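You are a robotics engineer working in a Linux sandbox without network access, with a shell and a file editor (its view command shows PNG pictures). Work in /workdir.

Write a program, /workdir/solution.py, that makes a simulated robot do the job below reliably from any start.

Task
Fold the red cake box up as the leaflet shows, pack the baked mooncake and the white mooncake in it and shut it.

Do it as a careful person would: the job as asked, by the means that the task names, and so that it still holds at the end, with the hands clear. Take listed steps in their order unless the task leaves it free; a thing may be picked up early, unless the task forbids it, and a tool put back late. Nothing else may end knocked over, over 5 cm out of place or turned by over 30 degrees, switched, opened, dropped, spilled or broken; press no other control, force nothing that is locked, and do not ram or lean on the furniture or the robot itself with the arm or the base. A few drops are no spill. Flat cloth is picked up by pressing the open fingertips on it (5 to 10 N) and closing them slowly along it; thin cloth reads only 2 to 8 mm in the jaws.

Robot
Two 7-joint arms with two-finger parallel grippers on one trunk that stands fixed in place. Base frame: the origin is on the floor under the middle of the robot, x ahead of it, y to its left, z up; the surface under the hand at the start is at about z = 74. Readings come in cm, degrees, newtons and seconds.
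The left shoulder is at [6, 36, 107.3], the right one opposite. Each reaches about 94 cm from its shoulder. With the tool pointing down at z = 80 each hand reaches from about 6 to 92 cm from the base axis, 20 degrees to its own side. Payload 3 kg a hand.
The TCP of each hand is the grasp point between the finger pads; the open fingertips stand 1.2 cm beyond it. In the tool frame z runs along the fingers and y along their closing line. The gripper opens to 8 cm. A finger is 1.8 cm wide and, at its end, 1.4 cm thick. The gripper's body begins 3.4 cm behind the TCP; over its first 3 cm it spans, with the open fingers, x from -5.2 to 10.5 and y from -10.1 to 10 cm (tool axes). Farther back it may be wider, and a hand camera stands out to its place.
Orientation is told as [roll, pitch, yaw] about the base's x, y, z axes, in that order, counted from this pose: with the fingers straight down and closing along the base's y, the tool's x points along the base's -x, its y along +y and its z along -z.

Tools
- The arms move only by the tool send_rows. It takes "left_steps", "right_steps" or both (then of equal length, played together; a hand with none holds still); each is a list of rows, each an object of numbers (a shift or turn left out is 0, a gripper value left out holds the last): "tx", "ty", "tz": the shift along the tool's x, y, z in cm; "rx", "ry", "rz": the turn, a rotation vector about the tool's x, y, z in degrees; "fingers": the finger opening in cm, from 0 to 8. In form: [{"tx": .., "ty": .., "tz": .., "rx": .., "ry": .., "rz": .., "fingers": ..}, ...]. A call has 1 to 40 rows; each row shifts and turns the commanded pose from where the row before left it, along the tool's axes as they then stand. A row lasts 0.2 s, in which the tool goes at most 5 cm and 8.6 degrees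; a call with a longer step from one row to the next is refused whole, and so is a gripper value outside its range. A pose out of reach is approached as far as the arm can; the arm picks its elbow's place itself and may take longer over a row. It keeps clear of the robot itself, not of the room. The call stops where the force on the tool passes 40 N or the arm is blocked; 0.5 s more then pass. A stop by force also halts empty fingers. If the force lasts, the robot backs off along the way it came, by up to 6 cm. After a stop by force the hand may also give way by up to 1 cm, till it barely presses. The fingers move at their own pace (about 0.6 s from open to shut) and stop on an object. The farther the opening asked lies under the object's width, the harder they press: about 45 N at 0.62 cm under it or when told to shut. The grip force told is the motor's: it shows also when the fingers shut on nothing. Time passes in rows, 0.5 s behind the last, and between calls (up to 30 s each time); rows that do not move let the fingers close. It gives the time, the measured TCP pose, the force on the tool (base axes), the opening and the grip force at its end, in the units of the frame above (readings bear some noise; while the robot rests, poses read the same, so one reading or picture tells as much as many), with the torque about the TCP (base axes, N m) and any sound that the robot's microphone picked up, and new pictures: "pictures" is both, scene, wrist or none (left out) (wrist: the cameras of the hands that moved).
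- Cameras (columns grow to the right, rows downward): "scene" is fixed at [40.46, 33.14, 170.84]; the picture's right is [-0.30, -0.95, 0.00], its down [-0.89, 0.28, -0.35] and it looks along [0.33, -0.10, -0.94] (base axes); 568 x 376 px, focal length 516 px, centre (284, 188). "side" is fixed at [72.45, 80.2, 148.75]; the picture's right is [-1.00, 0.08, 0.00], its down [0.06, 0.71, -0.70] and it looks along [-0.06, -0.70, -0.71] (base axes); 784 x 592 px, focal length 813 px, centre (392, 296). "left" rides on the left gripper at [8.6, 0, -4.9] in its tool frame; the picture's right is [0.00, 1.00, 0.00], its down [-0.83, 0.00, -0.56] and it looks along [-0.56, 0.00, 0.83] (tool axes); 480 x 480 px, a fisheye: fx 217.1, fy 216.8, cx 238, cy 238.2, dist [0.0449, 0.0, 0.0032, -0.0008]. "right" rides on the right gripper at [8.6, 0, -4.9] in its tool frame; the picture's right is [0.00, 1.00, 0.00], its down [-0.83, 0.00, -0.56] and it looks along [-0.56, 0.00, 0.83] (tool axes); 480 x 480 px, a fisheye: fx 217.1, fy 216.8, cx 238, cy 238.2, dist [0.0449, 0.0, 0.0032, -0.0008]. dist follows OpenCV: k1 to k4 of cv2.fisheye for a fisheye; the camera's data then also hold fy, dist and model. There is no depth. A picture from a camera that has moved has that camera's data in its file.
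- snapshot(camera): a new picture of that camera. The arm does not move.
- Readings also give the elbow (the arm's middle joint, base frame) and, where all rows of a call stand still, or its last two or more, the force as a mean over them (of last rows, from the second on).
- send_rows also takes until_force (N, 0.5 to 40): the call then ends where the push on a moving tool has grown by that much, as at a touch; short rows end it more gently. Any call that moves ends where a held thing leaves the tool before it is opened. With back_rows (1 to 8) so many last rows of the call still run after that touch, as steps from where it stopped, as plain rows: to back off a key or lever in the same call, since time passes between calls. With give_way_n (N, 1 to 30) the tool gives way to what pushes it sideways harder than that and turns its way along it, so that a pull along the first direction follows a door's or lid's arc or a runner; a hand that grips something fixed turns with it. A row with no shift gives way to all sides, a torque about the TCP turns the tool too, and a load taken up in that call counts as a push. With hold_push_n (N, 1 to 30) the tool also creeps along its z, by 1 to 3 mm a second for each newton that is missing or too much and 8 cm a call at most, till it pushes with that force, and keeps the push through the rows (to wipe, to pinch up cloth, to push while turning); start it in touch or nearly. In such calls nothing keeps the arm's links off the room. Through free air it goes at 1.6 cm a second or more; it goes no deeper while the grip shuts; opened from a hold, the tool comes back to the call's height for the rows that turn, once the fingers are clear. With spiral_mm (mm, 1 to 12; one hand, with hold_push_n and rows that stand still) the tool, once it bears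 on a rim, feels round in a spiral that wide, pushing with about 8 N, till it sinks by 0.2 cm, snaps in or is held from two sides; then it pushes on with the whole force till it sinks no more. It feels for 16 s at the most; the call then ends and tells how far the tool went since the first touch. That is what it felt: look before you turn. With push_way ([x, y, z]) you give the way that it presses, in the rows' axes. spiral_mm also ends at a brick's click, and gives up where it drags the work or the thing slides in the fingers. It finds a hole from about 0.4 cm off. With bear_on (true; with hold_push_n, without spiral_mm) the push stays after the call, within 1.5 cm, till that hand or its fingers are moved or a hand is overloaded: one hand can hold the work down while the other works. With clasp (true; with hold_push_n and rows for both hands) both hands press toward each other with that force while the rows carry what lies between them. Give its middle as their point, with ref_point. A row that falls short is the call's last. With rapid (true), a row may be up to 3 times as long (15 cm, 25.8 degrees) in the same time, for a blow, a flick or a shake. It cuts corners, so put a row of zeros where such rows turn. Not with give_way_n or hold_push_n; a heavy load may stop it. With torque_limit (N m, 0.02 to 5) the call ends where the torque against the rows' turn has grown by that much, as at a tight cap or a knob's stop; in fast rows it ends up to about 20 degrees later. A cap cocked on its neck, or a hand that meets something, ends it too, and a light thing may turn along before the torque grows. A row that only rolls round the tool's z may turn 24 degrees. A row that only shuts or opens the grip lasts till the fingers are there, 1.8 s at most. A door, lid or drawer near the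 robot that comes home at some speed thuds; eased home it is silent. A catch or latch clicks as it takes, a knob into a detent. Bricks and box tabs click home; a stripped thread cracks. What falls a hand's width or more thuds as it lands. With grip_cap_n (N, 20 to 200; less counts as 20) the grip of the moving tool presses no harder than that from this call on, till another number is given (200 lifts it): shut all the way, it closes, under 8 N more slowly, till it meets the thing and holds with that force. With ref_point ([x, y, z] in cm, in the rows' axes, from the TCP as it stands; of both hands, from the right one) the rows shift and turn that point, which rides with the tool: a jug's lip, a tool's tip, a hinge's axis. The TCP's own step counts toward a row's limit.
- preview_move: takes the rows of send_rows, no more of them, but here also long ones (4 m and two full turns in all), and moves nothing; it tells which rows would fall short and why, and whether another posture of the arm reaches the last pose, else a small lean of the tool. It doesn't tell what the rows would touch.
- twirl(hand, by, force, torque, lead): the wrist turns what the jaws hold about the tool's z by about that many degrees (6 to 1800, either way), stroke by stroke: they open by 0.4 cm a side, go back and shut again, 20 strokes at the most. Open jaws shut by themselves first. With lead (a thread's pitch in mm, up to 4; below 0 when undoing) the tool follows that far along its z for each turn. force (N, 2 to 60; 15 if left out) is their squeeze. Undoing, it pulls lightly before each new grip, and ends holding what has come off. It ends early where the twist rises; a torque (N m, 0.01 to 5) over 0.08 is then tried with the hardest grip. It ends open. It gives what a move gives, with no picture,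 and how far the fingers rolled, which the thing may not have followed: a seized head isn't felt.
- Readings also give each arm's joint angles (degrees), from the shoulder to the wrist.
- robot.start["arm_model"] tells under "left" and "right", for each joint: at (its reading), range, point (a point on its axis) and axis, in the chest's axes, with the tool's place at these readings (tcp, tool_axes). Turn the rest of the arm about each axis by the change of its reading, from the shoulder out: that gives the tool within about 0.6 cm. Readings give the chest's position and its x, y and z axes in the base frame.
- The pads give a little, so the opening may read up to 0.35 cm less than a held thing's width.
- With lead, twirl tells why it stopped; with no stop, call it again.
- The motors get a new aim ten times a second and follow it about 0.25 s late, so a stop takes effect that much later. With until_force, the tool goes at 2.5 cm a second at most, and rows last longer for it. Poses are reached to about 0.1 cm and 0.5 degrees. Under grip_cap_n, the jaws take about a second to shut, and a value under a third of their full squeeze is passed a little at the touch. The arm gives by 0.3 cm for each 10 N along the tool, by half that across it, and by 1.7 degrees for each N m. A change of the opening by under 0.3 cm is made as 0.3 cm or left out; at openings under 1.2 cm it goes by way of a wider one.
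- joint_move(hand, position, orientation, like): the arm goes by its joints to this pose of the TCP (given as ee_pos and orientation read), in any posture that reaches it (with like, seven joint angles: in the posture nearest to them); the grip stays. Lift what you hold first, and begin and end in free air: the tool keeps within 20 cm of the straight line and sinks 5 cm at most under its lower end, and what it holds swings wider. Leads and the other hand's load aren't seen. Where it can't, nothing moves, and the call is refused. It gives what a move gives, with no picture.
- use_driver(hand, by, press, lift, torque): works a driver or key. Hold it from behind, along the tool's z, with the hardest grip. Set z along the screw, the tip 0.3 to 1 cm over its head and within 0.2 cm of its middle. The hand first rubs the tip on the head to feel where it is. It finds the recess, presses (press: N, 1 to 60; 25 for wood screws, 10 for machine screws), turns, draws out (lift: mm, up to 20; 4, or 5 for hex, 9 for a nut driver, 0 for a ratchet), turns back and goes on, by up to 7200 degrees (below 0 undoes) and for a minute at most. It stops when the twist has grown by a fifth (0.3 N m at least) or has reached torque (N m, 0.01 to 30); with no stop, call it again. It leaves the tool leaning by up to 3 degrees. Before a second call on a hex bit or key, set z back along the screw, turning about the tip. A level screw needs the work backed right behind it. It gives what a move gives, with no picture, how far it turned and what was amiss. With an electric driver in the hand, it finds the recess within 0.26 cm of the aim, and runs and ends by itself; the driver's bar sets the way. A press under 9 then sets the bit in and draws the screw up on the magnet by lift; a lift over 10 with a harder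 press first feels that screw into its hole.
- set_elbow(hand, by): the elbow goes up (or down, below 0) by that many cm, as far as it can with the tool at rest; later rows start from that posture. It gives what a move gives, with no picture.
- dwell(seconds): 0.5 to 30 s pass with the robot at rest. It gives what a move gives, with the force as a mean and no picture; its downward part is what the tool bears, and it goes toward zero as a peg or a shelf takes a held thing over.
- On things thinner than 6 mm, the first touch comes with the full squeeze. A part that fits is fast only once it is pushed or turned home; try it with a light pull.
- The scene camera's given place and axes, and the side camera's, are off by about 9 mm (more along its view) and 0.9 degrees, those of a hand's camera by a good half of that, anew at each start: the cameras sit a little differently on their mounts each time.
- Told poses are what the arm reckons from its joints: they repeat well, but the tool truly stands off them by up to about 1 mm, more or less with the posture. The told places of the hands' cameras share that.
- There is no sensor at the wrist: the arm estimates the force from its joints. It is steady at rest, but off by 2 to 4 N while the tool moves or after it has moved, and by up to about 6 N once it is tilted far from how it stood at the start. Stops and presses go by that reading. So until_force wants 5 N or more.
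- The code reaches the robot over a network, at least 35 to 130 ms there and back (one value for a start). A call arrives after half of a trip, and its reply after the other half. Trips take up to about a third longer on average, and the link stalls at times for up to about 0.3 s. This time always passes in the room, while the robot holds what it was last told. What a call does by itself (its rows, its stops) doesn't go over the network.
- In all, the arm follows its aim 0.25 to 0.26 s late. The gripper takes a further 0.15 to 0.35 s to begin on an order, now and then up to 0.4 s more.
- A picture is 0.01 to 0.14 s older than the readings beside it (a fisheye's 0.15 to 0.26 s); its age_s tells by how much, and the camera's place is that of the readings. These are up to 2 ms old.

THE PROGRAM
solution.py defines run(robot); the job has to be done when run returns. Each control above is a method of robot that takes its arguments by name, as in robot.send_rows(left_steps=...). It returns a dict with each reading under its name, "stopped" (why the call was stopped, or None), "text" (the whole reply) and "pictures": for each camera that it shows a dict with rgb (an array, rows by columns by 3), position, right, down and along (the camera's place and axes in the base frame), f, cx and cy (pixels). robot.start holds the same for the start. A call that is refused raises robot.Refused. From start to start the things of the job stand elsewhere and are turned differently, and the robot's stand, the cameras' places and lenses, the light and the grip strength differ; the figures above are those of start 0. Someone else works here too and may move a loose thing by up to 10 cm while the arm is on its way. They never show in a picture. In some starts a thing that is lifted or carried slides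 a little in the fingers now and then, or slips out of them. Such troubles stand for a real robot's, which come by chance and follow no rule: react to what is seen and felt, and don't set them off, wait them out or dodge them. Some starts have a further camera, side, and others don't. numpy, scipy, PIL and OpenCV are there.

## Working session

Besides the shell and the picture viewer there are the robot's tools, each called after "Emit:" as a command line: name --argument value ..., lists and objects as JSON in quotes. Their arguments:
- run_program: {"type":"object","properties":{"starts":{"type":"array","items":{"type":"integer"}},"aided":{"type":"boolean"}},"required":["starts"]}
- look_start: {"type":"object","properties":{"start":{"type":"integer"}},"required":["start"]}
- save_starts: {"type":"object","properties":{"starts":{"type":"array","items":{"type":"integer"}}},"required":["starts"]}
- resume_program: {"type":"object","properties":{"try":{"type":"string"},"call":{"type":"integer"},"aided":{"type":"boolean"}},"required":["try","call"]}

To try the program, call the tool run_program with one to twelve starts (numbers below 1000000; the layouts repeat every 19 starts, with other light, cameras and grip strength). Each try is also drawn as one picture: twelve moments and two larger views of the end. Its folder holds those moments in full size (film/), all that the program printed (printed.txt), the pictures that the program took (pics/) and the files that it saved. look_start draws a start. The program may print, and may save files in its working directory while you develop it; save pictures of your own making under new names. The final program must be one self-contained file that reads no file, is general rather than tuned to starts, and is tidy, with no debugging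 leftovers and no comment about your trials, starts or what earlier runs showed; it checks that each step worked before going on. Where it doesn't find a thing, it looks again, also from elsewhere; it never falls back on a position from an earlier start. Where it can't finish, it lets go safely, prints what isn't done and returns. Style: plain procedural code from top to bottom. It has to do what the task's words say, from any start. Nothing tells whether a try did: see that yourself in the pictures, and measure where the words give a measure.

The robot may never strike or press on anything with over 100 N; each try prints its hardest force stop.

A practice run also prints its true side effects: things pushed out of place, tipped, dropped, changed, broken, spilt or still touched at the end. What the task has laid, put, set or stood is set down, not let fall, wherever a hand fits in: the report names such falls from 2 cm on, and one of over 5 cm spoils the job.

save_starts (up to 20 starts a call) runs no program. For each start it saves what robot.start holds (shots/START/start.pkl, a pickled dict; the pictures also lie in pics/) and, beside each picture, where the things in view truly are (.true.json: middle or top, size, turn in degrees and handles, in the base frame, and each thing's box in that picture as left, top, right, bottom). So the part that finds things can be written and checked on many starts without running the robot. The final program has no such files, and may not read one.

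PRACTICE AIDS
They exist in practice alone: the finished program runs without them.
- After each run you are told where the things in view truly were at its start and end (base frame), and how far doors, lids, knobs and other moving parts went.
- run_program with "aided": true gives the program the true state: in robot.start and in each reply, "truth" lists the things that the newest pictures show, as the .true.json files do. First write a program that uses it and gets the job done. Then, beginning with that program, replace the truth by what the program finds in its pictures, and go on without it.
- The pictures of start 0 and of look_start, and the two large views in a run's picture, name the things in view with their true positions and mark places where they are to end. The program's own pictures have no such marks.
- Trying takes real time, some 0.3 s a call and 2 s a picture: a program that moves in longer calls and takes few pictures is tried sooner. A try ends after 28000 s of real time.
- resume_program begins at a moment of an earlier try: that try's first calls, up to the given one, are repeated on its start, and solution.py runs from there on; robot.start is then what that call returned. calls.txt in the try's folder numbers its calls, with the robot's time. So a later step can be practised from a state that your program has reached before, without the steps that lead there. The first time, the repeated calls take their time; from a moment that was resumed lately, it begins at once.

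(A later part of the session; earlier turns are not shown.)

```bash
cd /workdir; ls; wc -l s/*.py
```

```text
pics
runs
s
shots
solution.py
start0
w
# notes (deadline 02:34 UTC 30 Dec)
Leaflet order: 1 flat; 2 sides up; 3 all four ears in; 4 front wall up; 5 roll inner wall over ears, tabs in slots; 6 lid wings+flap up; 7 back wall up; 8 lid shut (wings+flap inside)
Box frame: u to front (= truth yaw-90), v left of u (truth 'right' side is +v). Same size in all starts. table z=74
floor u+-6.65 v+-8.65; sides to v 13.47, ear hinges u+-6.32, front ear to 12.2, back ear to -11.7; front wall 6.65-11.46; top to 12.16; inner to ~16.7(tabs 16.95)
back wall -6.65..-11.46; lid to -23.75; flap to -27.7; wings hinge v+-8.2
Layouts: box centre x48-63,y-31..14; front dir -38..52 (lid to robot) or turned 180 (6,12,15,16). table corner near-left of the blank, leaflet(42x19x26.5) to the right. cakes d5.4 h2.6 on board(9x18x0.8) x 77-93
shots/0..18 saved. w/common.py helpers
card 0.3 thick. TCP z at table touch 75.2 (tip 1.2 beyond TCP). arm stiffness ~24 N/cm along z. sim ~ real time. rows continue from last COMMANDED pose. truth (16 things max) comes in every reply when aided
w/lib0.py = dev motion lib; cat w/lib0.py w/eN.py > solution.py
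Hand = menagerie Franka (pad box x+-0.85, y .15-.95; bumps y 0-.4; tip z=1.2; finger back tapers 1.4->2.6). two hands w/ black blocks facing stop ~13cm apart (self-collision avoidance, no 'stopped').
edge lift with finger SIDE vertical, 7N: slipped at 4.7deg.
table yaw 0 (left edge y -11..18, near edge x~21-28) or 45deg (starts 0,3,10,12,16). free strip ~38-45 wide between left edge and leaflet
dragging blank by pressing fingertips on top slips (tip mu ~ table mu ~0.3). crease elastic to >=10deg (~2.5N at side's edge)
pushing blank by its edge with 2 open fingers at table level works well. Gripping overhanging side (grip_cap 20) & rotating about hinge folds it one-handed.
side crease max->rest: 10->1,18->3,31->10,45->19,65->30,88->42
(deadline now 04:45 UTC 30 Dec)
110->53, 135->69 (hard stop ~135), pressed 18N:142->77, 28N:145->82, 32N:147->84 (ears bend back -11). no time creep, repeating doesn't add.
two-handed side overfold works (w/e5.py): hold floor 15N at far side lean 15, pusher lean 20, hands' long axis along u
   98 s/a_head.py
  220 s/b_see.py
   50 s/c_find.py
  200 s/d_move.py
   93 s/e_look.py
  131 s/f_place.py
  272 s/g_fold.py
  253 s/h_pack.py
 1317 total
```

```bash
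cd /workdir; cat s/h_pack.py
```

```text
# ---------------------------------------------------------------- packing

def reaching(hand, p):
    """The hand's most upright stance, its camera on the far side, in which the arm gets to that point."""
    outward = unit((p - SHOULDER[hand]) * [1, 1, 0])
    for lean in range(0, 45, 2):
        R = stance(outward, -outward, lean)
        if np.linalg.norm(p - HAND_LENGTH * R[:, 2] - 8.8 * R[:, 0] - SHOULDER[hand]) < 71.2:
            break
    return R, lean


def view_of(hand, p):
    """A picture from high over a point."""
    outward, short = unit((p - SHOULDER[hand]) * [1, 1, 0]), np.clip(reach(hand, p) - 55, 0, 14)
    place = np.array([*p[:2], S['table'] + 22]) - short * outward
    travel({hand: (place, stance(outward, -outward, 1.4 * short), 7.5)}, 22)
    return picture(hand)


def find_cake(cake):
    """Where the cake is now, seen from above by the nearer hand, which stays there; and that hand."""
    guess = S['cakes'][cake]
    for wide in (False, True, True):
        if wide:
            travel({hand: rest_pose(hand) for hand in HANDS}, 35)
            guess = spot_cake(picture('scene'), cake, guess, 45)[1]
        hand = min(HANDS, key=lambda h: reach(h, guess) - 0.7 * SIGN[h])
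        travel({OTHER[hand]: rest_pose(OTHER[hand])}, 28)
        view = view_of(hand, guess)
        score, place = spot_cake(view, cake, guess, 14)
        if score > 0.5:
            S['cakes'][cake] = spot_cake(view, cake, place, 2, footing(view, place))[1]
            return hand
    raise Trouble('the %s mooncake is not to be seen' % cake)


def footing(view, place):
    """How high over the table a cake stands there: on its board, on the bare table or on the box's floor."""
    ring = np.array([[place[:2] + 3.9 * heading(angle)[:2] for angle in range(0, 360, 10)]])
    if inside_box(place):
        return CARD
    return 0.0 if is_wood(colours(view, ring)).mean() > 0.7 else BOARD


def inside_box(place):
    u, v = axes()
    return abs((place - at(0)) @ u) < 4 and abs((place - at(0)) @ v) < 6.3


def pinch(hand):
    """Shuts the jaws on a cake just firmly enough to carry it."""
    pose, width = S['aim'][hand], 5.22
    for _ in range(6):
        attempt({hand: [(*pose, width + 0.55)] * 6})
        attempt({hand: [(*pose, width)] * 6})
        if jaws(hand)[1] > 3.4:
            return
        width -= np.clip((4.4 - jaws(hand)[1]) / 22, 0.05, 0.12)
    raise Trouble('the jaws did not meet the cake')


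def pick(hand, cake):
    """Takes the cake a little above its middle, and gives the hand's lean."""
    for _ in range(3):
        place = S['cakes'][cake]
        R, lean = reaching(hand, place + GRIP_RISE * Z)
        p = place + GRIP_RISE * Z - PAD * R[:, 2]
        travel({hand: (p - 6 * R[:, 2], R, 7.6)}, 7)
        score, seen = spot_cake(picture(hand), cake, place, 11, place[2] - S['table'] - CAKE_HEIGHT / 2)
        if score < 0.45:
            break
        S['cakes'][cake], p = seen, p + seen - place
        if np.linalg.norm(seen - place) < 1.2:
            fault = attempt({hand: [(p - 4 * R[:, 2], R), (p, R)]}, until_force=8)
            if fault and np.linalg.norm(measured(hand)[0] - p) > 1.1:
                raise Trouble(fault)
            pinch(hand)
            return lean
    raise Trouble('the %s mooncake is not where it was' % cake)


def carry(hand, p, R, height):
    """Carries the held cake to a pose, at that height over the table. The jaws have to feel it all the way."""
    for leg, step in ((slice(0, 1), 1.2), (slice(1, None), 2.5), (slice(0, 0), 1.0)):
        for tries_left in (2, 1, 0):
            fault = attempt({hand: [pose[:2] for pose in route(hand, p, R, 0, height)[leg]] or [(p, R)]}, step, turn=5)
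            if jaws(hand)[1] < 0.9:
                raise Trouble('the mooncake has slipped out of the jaws')
            if not fault:
                break
            if not tries_left:
                raise Trouble(fault)


def set_down(hand, slot, tilt):
    """Takes the held cake just over the walls, sets it on its far edge, rolls it flat and lets go."""
    far = side_toward(S['along']) * axes()[1]
    R, start = stance(far, -far, min(tilt, 6)), S['aim'][hand]
    height = CAKE_HEIGHT / 2 + GRIP_RISE

    def rolled(angle):
        pads = slot + (CAKE_RADIUS * (1 - cos(angle)) + height * sin(angle)) * far
        return pads + (CAKE_RADIUS * sin(angle) + height * cos(angle)) * Z - PAD * R[:, 2], R

    first = max(tilt - 6, 0)
    p = rolled(first)[0]
    clear = p[2] - S['table'] + WALL + 1.5
    try:
        carry(hand, p + 0.5 * Z, R, clear)
        attempt({hand: [rolled(angle) for angle in (first, *sweep(first, 0, 4))]}, step=0.25)
    except Trouble:
        if jaws(hand)[1] >= 0.9:
            carry(hand, *start, clear)
        raise
    attempt({hand: [(*S['aim'][hand], 6.2)] * 5})
    go(hand, [(S['aim'][hand][0] + 8 * Z, R, 6.2)], step=1.5)


def packed_place(cake):
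    """Where the last look shows the cake in the box, or None."""
    score, place = max((spot_cake(view, cake, at(0), 12, CARD) for view in S['views']), key=lambda pair: pair[0])
    return place if score > 0.4 and inside_box(place) else None


def pack(cake):
    if packed_place(cake) is None:
        hand = find_cake(cake)
        taken = [(place - at(0)) @ axes()[1] for place in S['packed'].values()]
        slot = at(-0.17, -3.6 * (np.sign(taken[0]) if taken else side_toward(S['along'])), CARD)
        set_down(hand, slot, pick(hand, cake))
        look()
    place = packed_place(cake)
    if place is None:
        raise Trouble('the %s mooncake is not in the box' % cake)
    S['packed'][cake] = place
    del S['cakes'][cake]


# ---------------------------------------------------------------- shutting

def backer(back, lid, lean, distance):
    """The pose at which the corner of the hand's body bears on the lid's outside, that far from its hinge."""
    u = axes()[0]
    R = stance(-u, -u, lean)
    corner = lid_point(back, lid, distance) - CARD / 2 * (u * sin(back + lid) + Z * cos(back + lid))
    return corner - R @ BODY_CORNER, R


def backed(lid, lean=0.0):
    """As backer, with the fingers against the upright back wall as well."""
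    overhang = -BODY_CORNER[0] - FINGER_HALF
    return backer(90, lid, lean, (overhang - 0.2 * cos(lean) + CARD / 2 * cos(lid + lean)) / sin(lid + lean))


def tucker(lid, flap, lean):
    """The pose at which the fingertips, kept over the front wall's top, hold the flap at that angle to the lid."""
    u, slope, hinge = axes()[0], 90 - lid - flap, lid_point(90, lid, LID)
    gap = CARD / 2 + 2 * FINGER_HALF * max(0, sin(slope + 90 - lean))
    length = min(2.4, hinge[2] - S['table'] - 5.9)
    edge = hinge + length * (u * cos(slope) + Z * sin(slope)) + gap * (Z * cos(slope) - u * sin(slope))
    return edge_at(edge, u, lean)


def tuck():
    """The left hand swings the back wall and the lid over while the right holds the front and then tucks the flap in."""
    hang_lid()
    u = axes()[0]
    stand_by('left')
    hold('right', at(7.3, 0, 4.62), stance(u, u, 45), 8, 17)
    first = min(S['box']['back'] + S['box']['lid'] / 2, 55) - 11
    beyond = (model(S['box'])[1] @ u).min() - 4.3 - backer(first, 0, 52, 6)[0] @ u
    come_in('left', backer(first, 0, 52, 6), beyond * u, 6)
    go('left', [backer(back, 3, np.interp(back, [40, 90], [52, 20]), 6) for back in sweep(first, 90, 5)], step=1.2)
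    go('left', [backer(90, 18, 12, 6), backer(90, 28, 8, 5.8)], step=0.5)
    go('left', [backed(42), backed(52), backed(63, -3)], step=0.3)
    go('right', [shifted('right', 0.8 * Z + 0.3 * u), edge_at(at(10, 0, 8.5), u, 48)], step=0.6)
    go('right', [edge_at(at(10, 0, 11.3), u, 48), tucker(63, 32, 48)], step=1.5)
    go('right', [tucker(63, flap, np.interp(flap, [60, 107], [48, 22])) for flap in (*sweep(32, 108, 4), 108, 108)],
       step=0.4, turn=4)
    idle = force('left')[2]
    for lid, flap in ((67, 108), (71, 109), (75, 108), (79, 102), (82, 95)):
        S['aim']['left'] = measured('left')
        move({'left': [backed(lid, -6)], 'right': [tucker(lid, flap, 22)]}, step=0.3)
        if force('left')[2] > idle + 17:
            raise Trouble('the flap does not go in behind the front wall')
    go('right', [shifted('right', 2.5 * u + 0.5 * Z), shifted('right', 2.5 * u + 3.5 * Z), edge_at(at(3.8, 0, 9), u, 25)],
       step=1)


def shut():
    """Tucks the flap in, unless it is in, and presses the lid home."""
    tucked = S['box']['back'] + S['box']['lid'] > 160
    u = axes()[0]
    if tucked:
        travel({'left': rest_pose('left'), 'right': (*edge_at(at(3.8, 0, 10), u, 25), 8.0)})
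    else:
        tuck()
    attempt({'right': [edge_at(at(3.8, 0, 5.6), u, 25)]}, step=0.3, until_force=14)
    go('right', [shifted('right', 0.8 * Z), shifted('right', 7 * Z + 3 * u)], step=0.8)
    if not tucked:
        go('left', [shifted('left', 3 * Z - 0.5 * u), shifted('left', 10 * Z - 8 * u)], step=1)
    S['box'].update(back=88, lid=92, flap=87)
    look(*BACK)
    if S['box']['back'] + S['box']['lid'] < 173:
        raise Trouble('the lid does not stay shut')


# ---------------------------------------------------------------- the job

# Each step: what it does, how, and the creases that may stand at any angle when it has gone wrong.
STEPS = (('finding the blank', survey, None),
         ('folding the sides up', fold_sides, SIDES + EARS),
         ('folding the ears in', fold_ears, SIDES + EARS),
         ('rolling the front wall over', roll_front, SIDES + ['front']),
         ("folding the lid's wings up", fold_wings, WINGS),
         ("folding the lid's flap up", fold_flap, ['flap']),
         ('raising the back wall', raise_back, BACK),
         ('packing the baked mooncake', lambda: pack('baked'), BACK),
         ('packing the white mooncake', lambda: pack('white'), BACK),
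         ('shutting the lid', shut, BACK))


def carry_out(step, creases):
    """Does a step, trying again from a new look after any trouble. Gives the last trouble if it never worked."""
    fault = None
    for _ in range(3):
        try:
            if fault and creases:
                look(*creases)
            step()
            return None
        except (Trouble, S['robot'].Refused) as trouble:
            fault = str(trouble)
            retreat()
    return fault


def run(robot):
    S.update(robot=robot, reply=robot.start, table=74.0, mounts={}, cakes={}, packed={}, clicks=0)
    S.update(out=heading(90), along=heading(0), edge=np.inf, folds={name: 0.0 for name in CREASES})
    S['aim'] = {hand: measured(hand) for hand in HANDS}
    S['box'] = {'x': 55.0, 'y': 0.0, 'yaw': 0.0, **S['folds']}
    for number, (_, step, creases) in enumerate(STEPS):
        fault = carry_out(step, creases)
        if fault:
            print('Not done: %s (%s).' % (', '.join(name for name, *_ in STEPS[number:]), fault))
            break
    else:
        print('The box is folded, packed and shut.')
    attempt({hand: route(hand, *rest_pose(hand), 35) for hand in HANDS})
```

```bash
cd /workdir; cat s/a_head.py s/b_see.py s/c_find.py
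```

```text
"""Folds the red cake box as its leaflet shows, packs the two mooncakes and shuts the lid.

Lengths are in cm and angles in degrees. The box's own frame has its origin in the middle of the floor panel,
u toward the front wall and v across. Flat panels get their first lift where they overhang the table's left edge.
"""
import cv2
import numpy as np
from scipy.ndimage import binary_fill_holes
from scipy.optimize import least_squares
from scipy.spatial.transform import Rotation as Rot

Z = np.array([0.0, 0.0, 1.0])
DOWN = np.diag([-1.0, 1.0, -1.0])
HANDS = ('left', 'right')
SIGN = {'left': 1, 'right': -1}
OTHER = {'left': 'right', 'right': 'left'}
SHOULDER = {hand: np.array([6.0, 36.0 * SIGN[hand], 107.3]) for hand in HANDS}
TIP, FINGER_HALF, FINGER_THICK, HAND_LENGTH = 1.2, 0.87, 1.4, 21.0
BODY_CORNER = np.array([-5.1, 0.0, -4.55])
PAD, STIFFNESS = 0.35, 33.0

CARD, FLOOR_U, FLOOR_V, WALL, LID, SKIRT = 0.3, 6.65, 8.65, 4.82, 12.29, 3.95
EAR_U, WING_U, WING_V, FLAP_U = 6.32, -19.0, 8.2, -23.75
CAKES = ('baked', 'white')
CAKE_RADIUS, CAKE_HEIGHT, GRIP_RISE, BOARD = 2.7, 2.6, 0.55, 0.8


def both_sides(half):
    return half + [(a, -b) for a, b in reversed(half)]


# Each panel: its parent, a point on its crease, the way it points when flat, and its outline on the flat blank.
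PANELS = {
    'floor': (None, (0, 0), (1, 0), both_sides([(-6.65, 8.65), (6.65, 8.65)])),
    'front': ('floor', (6.65, 0), (1, 0), both_sides([(6.65, 8.65), (11.46, 8.65)])),
    'top': ('front', (11.46, 0), (1, 0), both_sides([(11.46, 8.3), (12.16, 8.3)])),
    'inner': ('top', (12.16, 0), (1, 0), both_sides([(12.16, 8.3), (16.7, 8.15), (16.7, 6.4), (17.0, 6.4),
                                                     (17.0, 3.2), (16.7, 3.2)])),
    'back': ('floor', (-6.65, 0), (-1, 0), both_sides([(-6.65, 8.5), (-11.46, 8.5)])),
    'lid': ('back', (-11.46, 0), (-1, 0), both_sides([(-11.46, 8.2), (-23.75, 8.2)])),
    'flap': ('lid', (-23.75, 0), (-1, 0), both_sides([(-23.75, 7.7), (-27.73, 6.6)])),
}
for sign in (1, -1):
    for name, parent, crease, way, shape in (
            ('side', 'floor', (0, 8.65), (0, 1), [(-6.32, 8.65), (-6.32, 13.44), (6.32, 13.44), (6.32, 8.65)]),
            ('front ear', ('side', sign), (6.32, 0), (1, 0),
             [(6.32, 8.95), (6.32, 13.25), (10.3, 13.25), (12.28, 12.3), (12.28, 8.95)]),
            ('back ear', ('side', sign), (-6.32, 0), (-1, 0),
             [(-6.32, 8.95), (-6.32, 13.25), (-10.0, 13.25), (-11.83, 12.4), (-11.83, 8.95)]),
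            ('wing', 'lid', (0, 8.2), (0, 1),
             [(-23.15, 8.2), (-21.6, 12.16), (-16.6, 12.16), (-14.6, 11.2), (-13.0, 9.8), (-11.9, 8.2)])):
        mirror = np.array([1, sign])
        PANELS[name, sign] = parent, crease * mirror, way * mirror, shape * mirror

SIDES, WINGS = [('side', 1), ('side', -1)], [('wing', 1), ('wing', -1)]
EARS = [(kind, side) for kind in ('front ear', 'back ear') for side in (1, -1)]
FRONT, BACK = ['front', 'top', 'inner'], ['back', 'lid', 'flap']
CREASES = SIDES + EARS + FRONT + BACK + WINGS

S = {}


class Trouble(Exception):
    pass


def unit(v):
    v = np.asarray(v, float)
    return v / np.linalg.norm(v)


def sin(deg):
    return np.sin(np.radians(deg))


def cos(deg):
    return np.cos(np.radians(deg))


def heading(deg):
    return np.array([cos(deg), sin(deg), 0.0])


def bearing(v):
    return np.degrees(np.arctan2(v[1], v[0]))


def wrap(deg):
    return (deg + 180) % 360 - 180


def rot(axis, deg):
    return Rot.from_rotvec(unit(axis) * np.radians(deg)).as_matrix()


def sweep(first, last, step):
    """Evenly spaced values after the first, up to the last."""
    return np.linspace(first, last, int(np.ceil(abs(last - first) / step)) + 1)[1:]


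# ---------------------------------------------------------------- seeing

def eye(view, mount=None):
    """The camera's place and axes, put right by the shift and turn that were found for its mount."""
    mount = S['mounts'].get(view['camera'], np.zeros(6)) if mount is None else mount
    axes = np.column_stack([view['right'], view['down'], view['along']])
    return view['position'] + axes @ mount[:3], axes @ Rot.from_rotvec(np.radians(mount[3:])).as_matrix()


def colours(view, places, height=0.0):
    """What the picture shows at a grid of places (x, y) at that height over the table. Black where it shows none."""
    origin, axes = eye(view)
    x, y, z = np.moveaxis((np.insert(places, 2, S['table'] + height, axis=-1) - origin) @ axes, -1, 0)
    radius = np.hypot(x, y) + 1e-9
    angle = np.arctan2(radius, z)
    if view.get('model') == 'fisheye':
        scale = angle * np.polyval([*view['dist'][::-1], 1], angle ** 2) / radius
        seen = angle < np.radians(60)
    else:
        scale, seen = 1 / np.maximum(z, 1e-6), z > 0
    column = np.where(seen, view['cx'] + view['f'] * scale * x, -9)
    row = view['cy'] + view.get('fy', view['f']) * scale * y
    picture = cv2.GaussianBlur(np.float32(view['rgb']), (0, 0), 0.7)
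    return cv2.remap(picture, np.float32(column), np.float32(row), cv2.INTER_LINEAR)


def grid(middle, half, step):
    ticks = np.arange(-half, half, step)
    return np.stack(np.meshgrid(middle[0] + ticks, middle[1] + ticks), -1)


def is_red(rgb):
    r, g, b = np.moveaxis(rgb, -1, 0)
    return (r > 25) & (g < 0.6 * r) & (b > 0.68 * g)


def red_patches(rgb, step):
    """The card's own red in a grid of colours, with the print, the cakes and the shadows inside it filled in."""
    red, r, g = is_red(rgb), rgb[..., 0], rgb[..., 1]
    if red.any():
        vivid = red & (r - g >= np.percentile((r - g)[red], 90))
        red &= g < r * (np.median(g[vivid] / r[vivid]) + 0.09)
    brush = np.ones((2 * round(0.5 / step) + 1,) * 2)
    return binary_fill_holes(cv2.morphologyEx(np.uint8(red), cv2.MORPH_CLOSE, brush))


def is_wood(rgb):
    r, g, b = np.moveaxis(rgb, -1, 0)
    return (g > 0.65 * r) & (b < 0.78 * g) & (g < r) & (r > 50)


def rim(shape):
    """Points all round an outline, and the way it runs at each."""
    corners = np.insert(np.asarray(shape, float), 2, CARD / 2, axis=1)
    points, runs = [], []
    for a, b in zip(corners, np.roll(corners, -1, 0)):
        n = max(1, round(np.linalg.norm(b - a) / 0.4))
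        points += [a + (b - a) * (i + 0.5) / n for i in range(n)]
        runs += [unit(b - a)] * n
    return corners, np.array(points), np.array(runs)


RIMS = {name: rim(panel[3]) for name, panel in PANELS.items()}


def model(state):
    """The box as it stands in this state: each panel's corners, and points on all rims with their runs and faces."""
    frames, corners, points, runs, faces = {}, [], [], [], []
    for name, (parent, crease, way, _) in PANELS.items():
        if parent is None:
            R, t = rot(Z, state['yaw']), np.array([state['x'], state['y'], S['table']])
        else:
            pivot, turn = np.array([*crease, CARD / 2]), rot(np.cross([*way, 0], Z), state[name])
            R, t = frames[parent]
            R, t = R @ turn, t + R @ (pivot - turn @ pivot)
        frames[name] = R, t
        corners.append(RIMS[name][0] @ R.T + t)
        points.append(RIMS[name][1] @ R.T + t)
        runs.append(RIMS[name][2] @ R.T)
        faces.append(np.tile(R[:, 2], (len(points[-1]), 1)))
    return corners, np.vstack(points), np.vstack(runs), np.vstack(faces)


def shadow(origin, points):
    """Where the lines of sight through these points meet the table's plane."""
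    return origin[:2] + (points[:, :2] - origin[:2]) * ((origin[2] - S['table']) / (origin[2] - points[:, 2:]))


def silhouette(origin, corners, places):
    """The box's shadow from that eye, drawn on a grid of places."""
    mask = np.zeros(places.shape[:2], np.uint8)
    step = places[0, 1, 0] - places[0, 0, 0]
    for panel in corners:
        polygon = np.int32((shadow(origin, panel) - places[0, 0]) / step * 16)
        cv2.fillPoly(mask, [polygon], 1, shift=4)
        cv2.polylines(mask, [polygon], True, 1, max(1, round(0.2 / step)), shift=4)
    return mask


def edge_marks(view, state, reach):
    """Looks across the model's silhouette for the edge of the red card, as far as reach to each side."""
    origin, axes = eye(view)
    corners, points, runs, faces = model(state)
    flat = shadow(origin, points)
    normals = (shadow(origin, points + 0.1 * runs) - flat) @ [[0, 1], [-1, 0]]
    normals /= np.linalg.norm(normals, axis=1, keepdims=True) + 1e-9
    places = grid(flat.mean(0), 40, 0.1)
    mask = silhouette(origin, corners, places)

    def covered(shift):
        cell = np.clip(np.int32(np.round((flat + shift * normals - places[0, 0]) / 0.1)), 0, len(mask) - 1)
        return mask[cell[:, 1], cell[:, 0]] > 0

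    outward = (covered(-0.35) & covered(-0.7) & ~covered(0.35) & ~covered(0.7)).astype(float)
    outward -= covered(0.35) & covered(0.7) & ~covered(-0.35) & ~covered(-0.7)
    index = np.flatnonzero(outward)
    flat, normals = flat[index], normals[index] * outward[index, None]
    thickness = np.abs(np.sum((shadow(origin, points[index] + CARD / 2 * faces[index]) - flat) * normals, 1))
    offsets = np.arange(-reach - 0.5, reach + 0.51, 0.1)
    rgb = colours(view, flat[:, None] + (thickness[:, None] + offsets)[..., None] * normals[:, None])
    redness, red = rgb @ [1, -2, 1], is_red(rgb)
    fall = (redness[:, :-2] - redness[:, 2:])[:, 3:-3]
    score = (fall * (red[:, :-8] & ~red[:, 8:] & (rgb[:, 8:].sum(-1) > 0)))[:, 1:-1]
    best = np.argmax(score, 1) + 1
    a, b, c = (fall[np.arange(len(fall)), best + k] for k in (-1, 0, 1))
    found = offsets[best + 4] + 0.1 * np.clip((c - a) / np.maximum(4 * b - 2 * a - 2 * c, 1e-6), -1, 1)
    good = score.max(1) > 4
    rays = (np.insert(flat + found[:, None] * normals, 2, S['table'], axis=1) - origin) @ axes
    return index[good], normals[good], rays[good], np.sum(rgb.sum(-1).min(1) > 0)


def fit_box(views, state, free=(), cameras=(), reaches=(1.5, 0.8, 0.4, 0.4)):
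    """Fits the box's place, its creases and the named cameras' mounts to the pictures. The free creases may be far off.

    Gives the new state and the share of the silhouette that agrees with it in the worst picture."""
    keys = ['x', 'y', 'yaw', *CREASES]
    expected = np.array([state[name] for name in CREASES])
    trust = np.array([1 if cameras else 0.005 if name in free else 0.012 for name in CREASES])

    def unpack(values):
        return dict(zip(keys, values)), dict(zip(cameras, values[len(keys):].reshape(-1, 6)))

    def misses(values):
        guess, mounts = unpack(values)
        points, result = model(guess)[1], []
        for view, (index, normals, rays, _) in zip(views, marks):
            origin, axes = eye(view, mounts.get(view['camera']))
            result.append(np.sum((shadow(origin, points[index]) - shadow(origin, origin + rays @ axes.T)) * normals, 1))
        return result

    def errors(values):
        softened = reach / 4 * np.arctan(np.concatenate(misses(values)) / (reach / 4))
        return np.concatenate([softened, trust * (values[3:len(keys)] - expected), 0.1 * values[len(keys):]])

    values = np.concatenate([[state[k] for k in keys]] + [S['mounts'].get(c, np.zeros(6)) for c in cameras])
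    for reach in reaches:
        marks = [edge_marks(view, state, reach) for view in views]
        values = least_squares(errors, values, x_scale='jac', max_nfev=12).x
        state, mounts = unpack(values)
        S['mounts'].update(mounts)
    return state, min(np.sum(np.abs(m) < 0.3) / max(mark[3], 60) for m, mark in zip(misses(values), marks))


def cover(views, state):
    """How well the model's silhouette and the red around it cover each other, in the worst picture."""
    corners, points = model(state)[:2]
    places, shares = grid(points.mean(0), 45, 0.25), []
    for view in views:
        rgb, mask = colours(view, places), silhouette(eye(view)[0], corners, places)
        near = (cv2.dilate(mask, np.ones((33, 33))) > 0) & (rgb.sum(-1) > 0)
        red = red_patches(rgb, 0.25)
        shares.append(np.sum(near & red & (mask > 0)) / max(np.sum(near & (red | (mask > 0))), 1))
    return min(shares)


def search_box(view, state, middle):
    """The place and turn in which the box, folded as in this state, best covers a red patch of the picture."""
    origin = eye(view)[0]
    places = grid(middle, 55, 0.5)
    red = cv2.morphologyEx(np.uint8(red_patches(colours(view, places), 0.5)), cv2.MORPH_OPEN, np.ones((3, 3)))
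    count, labels, stats, _ = cv2.connectedComponentsWithStats(red * (places @ S['out'][:2] < S['edge'] + 25))
    best = 0, state
    for label in [k for k in range(1, count) if 120 < stats[k, cv2.CC_STAT_AREA] / 4 < 1600]:
        patch = labels == label
        centre = places[patch].mean(0)
        for yaw in range(-180, 180, 5):
            guess = {**state, 'x': centre[0], 'y': centre[1], 'yaw': yaw}
            for _ in range(3):
                mask = silhouette(origin, model(guess)[0], places) > 0
                overlap = np.sum(mask & patch) / np.sum(mask | patch)
                best = max(best, (overlap, dict(guess)), key=lambda pair: pair[0])
                if mask.any():
                    guess['x'], guess['y'] = [guess['x'], guess['y']] + centre - places[mask].mean(0)
    return best


def rough_fit(views, state, free=()):
    """Shifts, turns and folds the model step by step till its silhouettes cover the red in the pictures."""
    places = grid(model(state)[1].mean(0), 40, 0.4)
    targets = [(eye(view)[0], colours(view, places)) for view in views]
    targets = [(origin, red_patches(rgb, 0.4), rgb.sum(-1) > 0) for origin, rgb in targets]

    def misfit(guess):
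        corners = model(guess)[0]
        wrong = sum(np.sum(((silhouette(origin, corners, places) > 0) != red) & seen) for origin, red, seen in targets)
        return wrong + 0.3 * sum(abs(guess[name] - state[name]) for name in free)

    best = state
    for size in (4, 2, 1, 0.5):
        if 'lid' in free and size in (4, 1):
            swings = [{**best, 'back': back, 'lid': lid, 'flap': flap}
                      for back in range(10, 91, 10) for lid in range(0, 101, 10) for flap in (10, 50, 90)]
            best = min([best, *swings], key=misfit)
        for key, step in (('x', size), ('y', size), ('yaw', 2 * size)) * 2:
            best = min(({**best, key: best[key] + k * step} for k in (0, -1, 1)), key=misfit)
        for name in free if size < 2 else ():
            best = min(({**best, name: angle} for angle in (best[name], *range(-30, 121, 10))), key=misfit)
    return best


def table_edge(views, first, last):
    """The longest straight edge of the table that faces between these bearings: its outward normal and offset."""
    points, outs = [], []
    for view in views:
        places = grid(view['position'], 60, 0.25)
        rgb = colours(view, places)
        wood = cv2.GaussianBlur(np.float32(is_wood(rgb)), (0, 0), 2.5)
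        hidden = cv2.dilate(np.uint8((rgb.sum(-1) == 0) | (is_red(rgb) & (rgb[..., 0] > 90))), np.ones((7, 7)))
        border = (np.abs(wood - 0.5) < 0.1) & (hidden == 0)
        slope = np.stack(np.gradient(wood)[::-1], -1)[border]
        points.append(places[border])
        outs.append(np.degrees(np.arctan2(-slope[:, 1], -slope[:, 0])))
    points, outs = np.vstack(points), np.concatenate(outs)
    best = np.zeros((0, 2)), first
    for facing in np.arange(first, last, 0.5):
        alike = points[np.abs(wrap(outs - facing)) < 15]
        offsets = alike @ heading(facing)[:2]
        counts, ticks = np.histogram(offsets, np.arange(-150, 150, 0.25))
        peak = ticks[np.argmax(np.convolve(counts, [1, 1, 1, 1], 'same'))]
        best = max(best, (alike[np.abs(offsets - peak) < 0.6], facing), key=lambda pair: len(pair[0]))
    if len(best[0]) < 80:
        return None
    normal = np.append(np.linalg.svd(best[0] - best[0].mean(0), full_matrices=False)[2][1], 0)
    normal *= np.sign(normal @ heading(best[1]))
    return normal, np.median(best[0] @ normal[:2])


def looks_like(cake, rgb):
    r, g, b = np.moveaxis(rgb, -1, 0)
    if cake == 'white':
        return (b > 0.76 * r) & (g > 0.85 * r) & (b < 1.12 * r) & (r > 70)
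    return (g > 0.38 * r) & (g < 0.69 * r) & (b < 0.62 * g) & (r > 40)


def spot_cake(view, cake, middle, half, foot=BOARD):
    """How clearly a round patch of that cake's colour and size stands out near the middle, and where."""
    places = grid(middle, half + 5, 0.2)
    rgb = colours(view, places, foot + CAKE_HEIGHT / 2)
    patch = np.float32(looks_like(cake, rgb))
    radius = np.linalg.norm(grid((0, 0), 4.7, 0.2) + 0.1, axis=-1)
    disc, ring = np.float32(radius < CAKE_RADIUS - 0.2), np.float32((radius > CAKE_RADIUS + 0.7) & (radius < 4.6))
    score = cv2.filter2D(patch, -1, disc / disc.sum() - ring / ring.sum())
    score[(places @ S['out'][:2] > S['edge']) | (np.linalg.norm(places - middle[:2], axis=-1) > half)] = 0
    centre = places[np.unravel_index(np.argmax(score), score.shape)]
    for _ in range(3):
        near = (patch > 0) & (np.linalg.norm(places - centre, axis=-1) < CAKE_RADIUS + 0.8)
        centre = places[near].mean(0) if near.any() else centre
    return score.max(), np.array([*centre, S['table'] + foot + CAKE_HEIGHT / 2])
```

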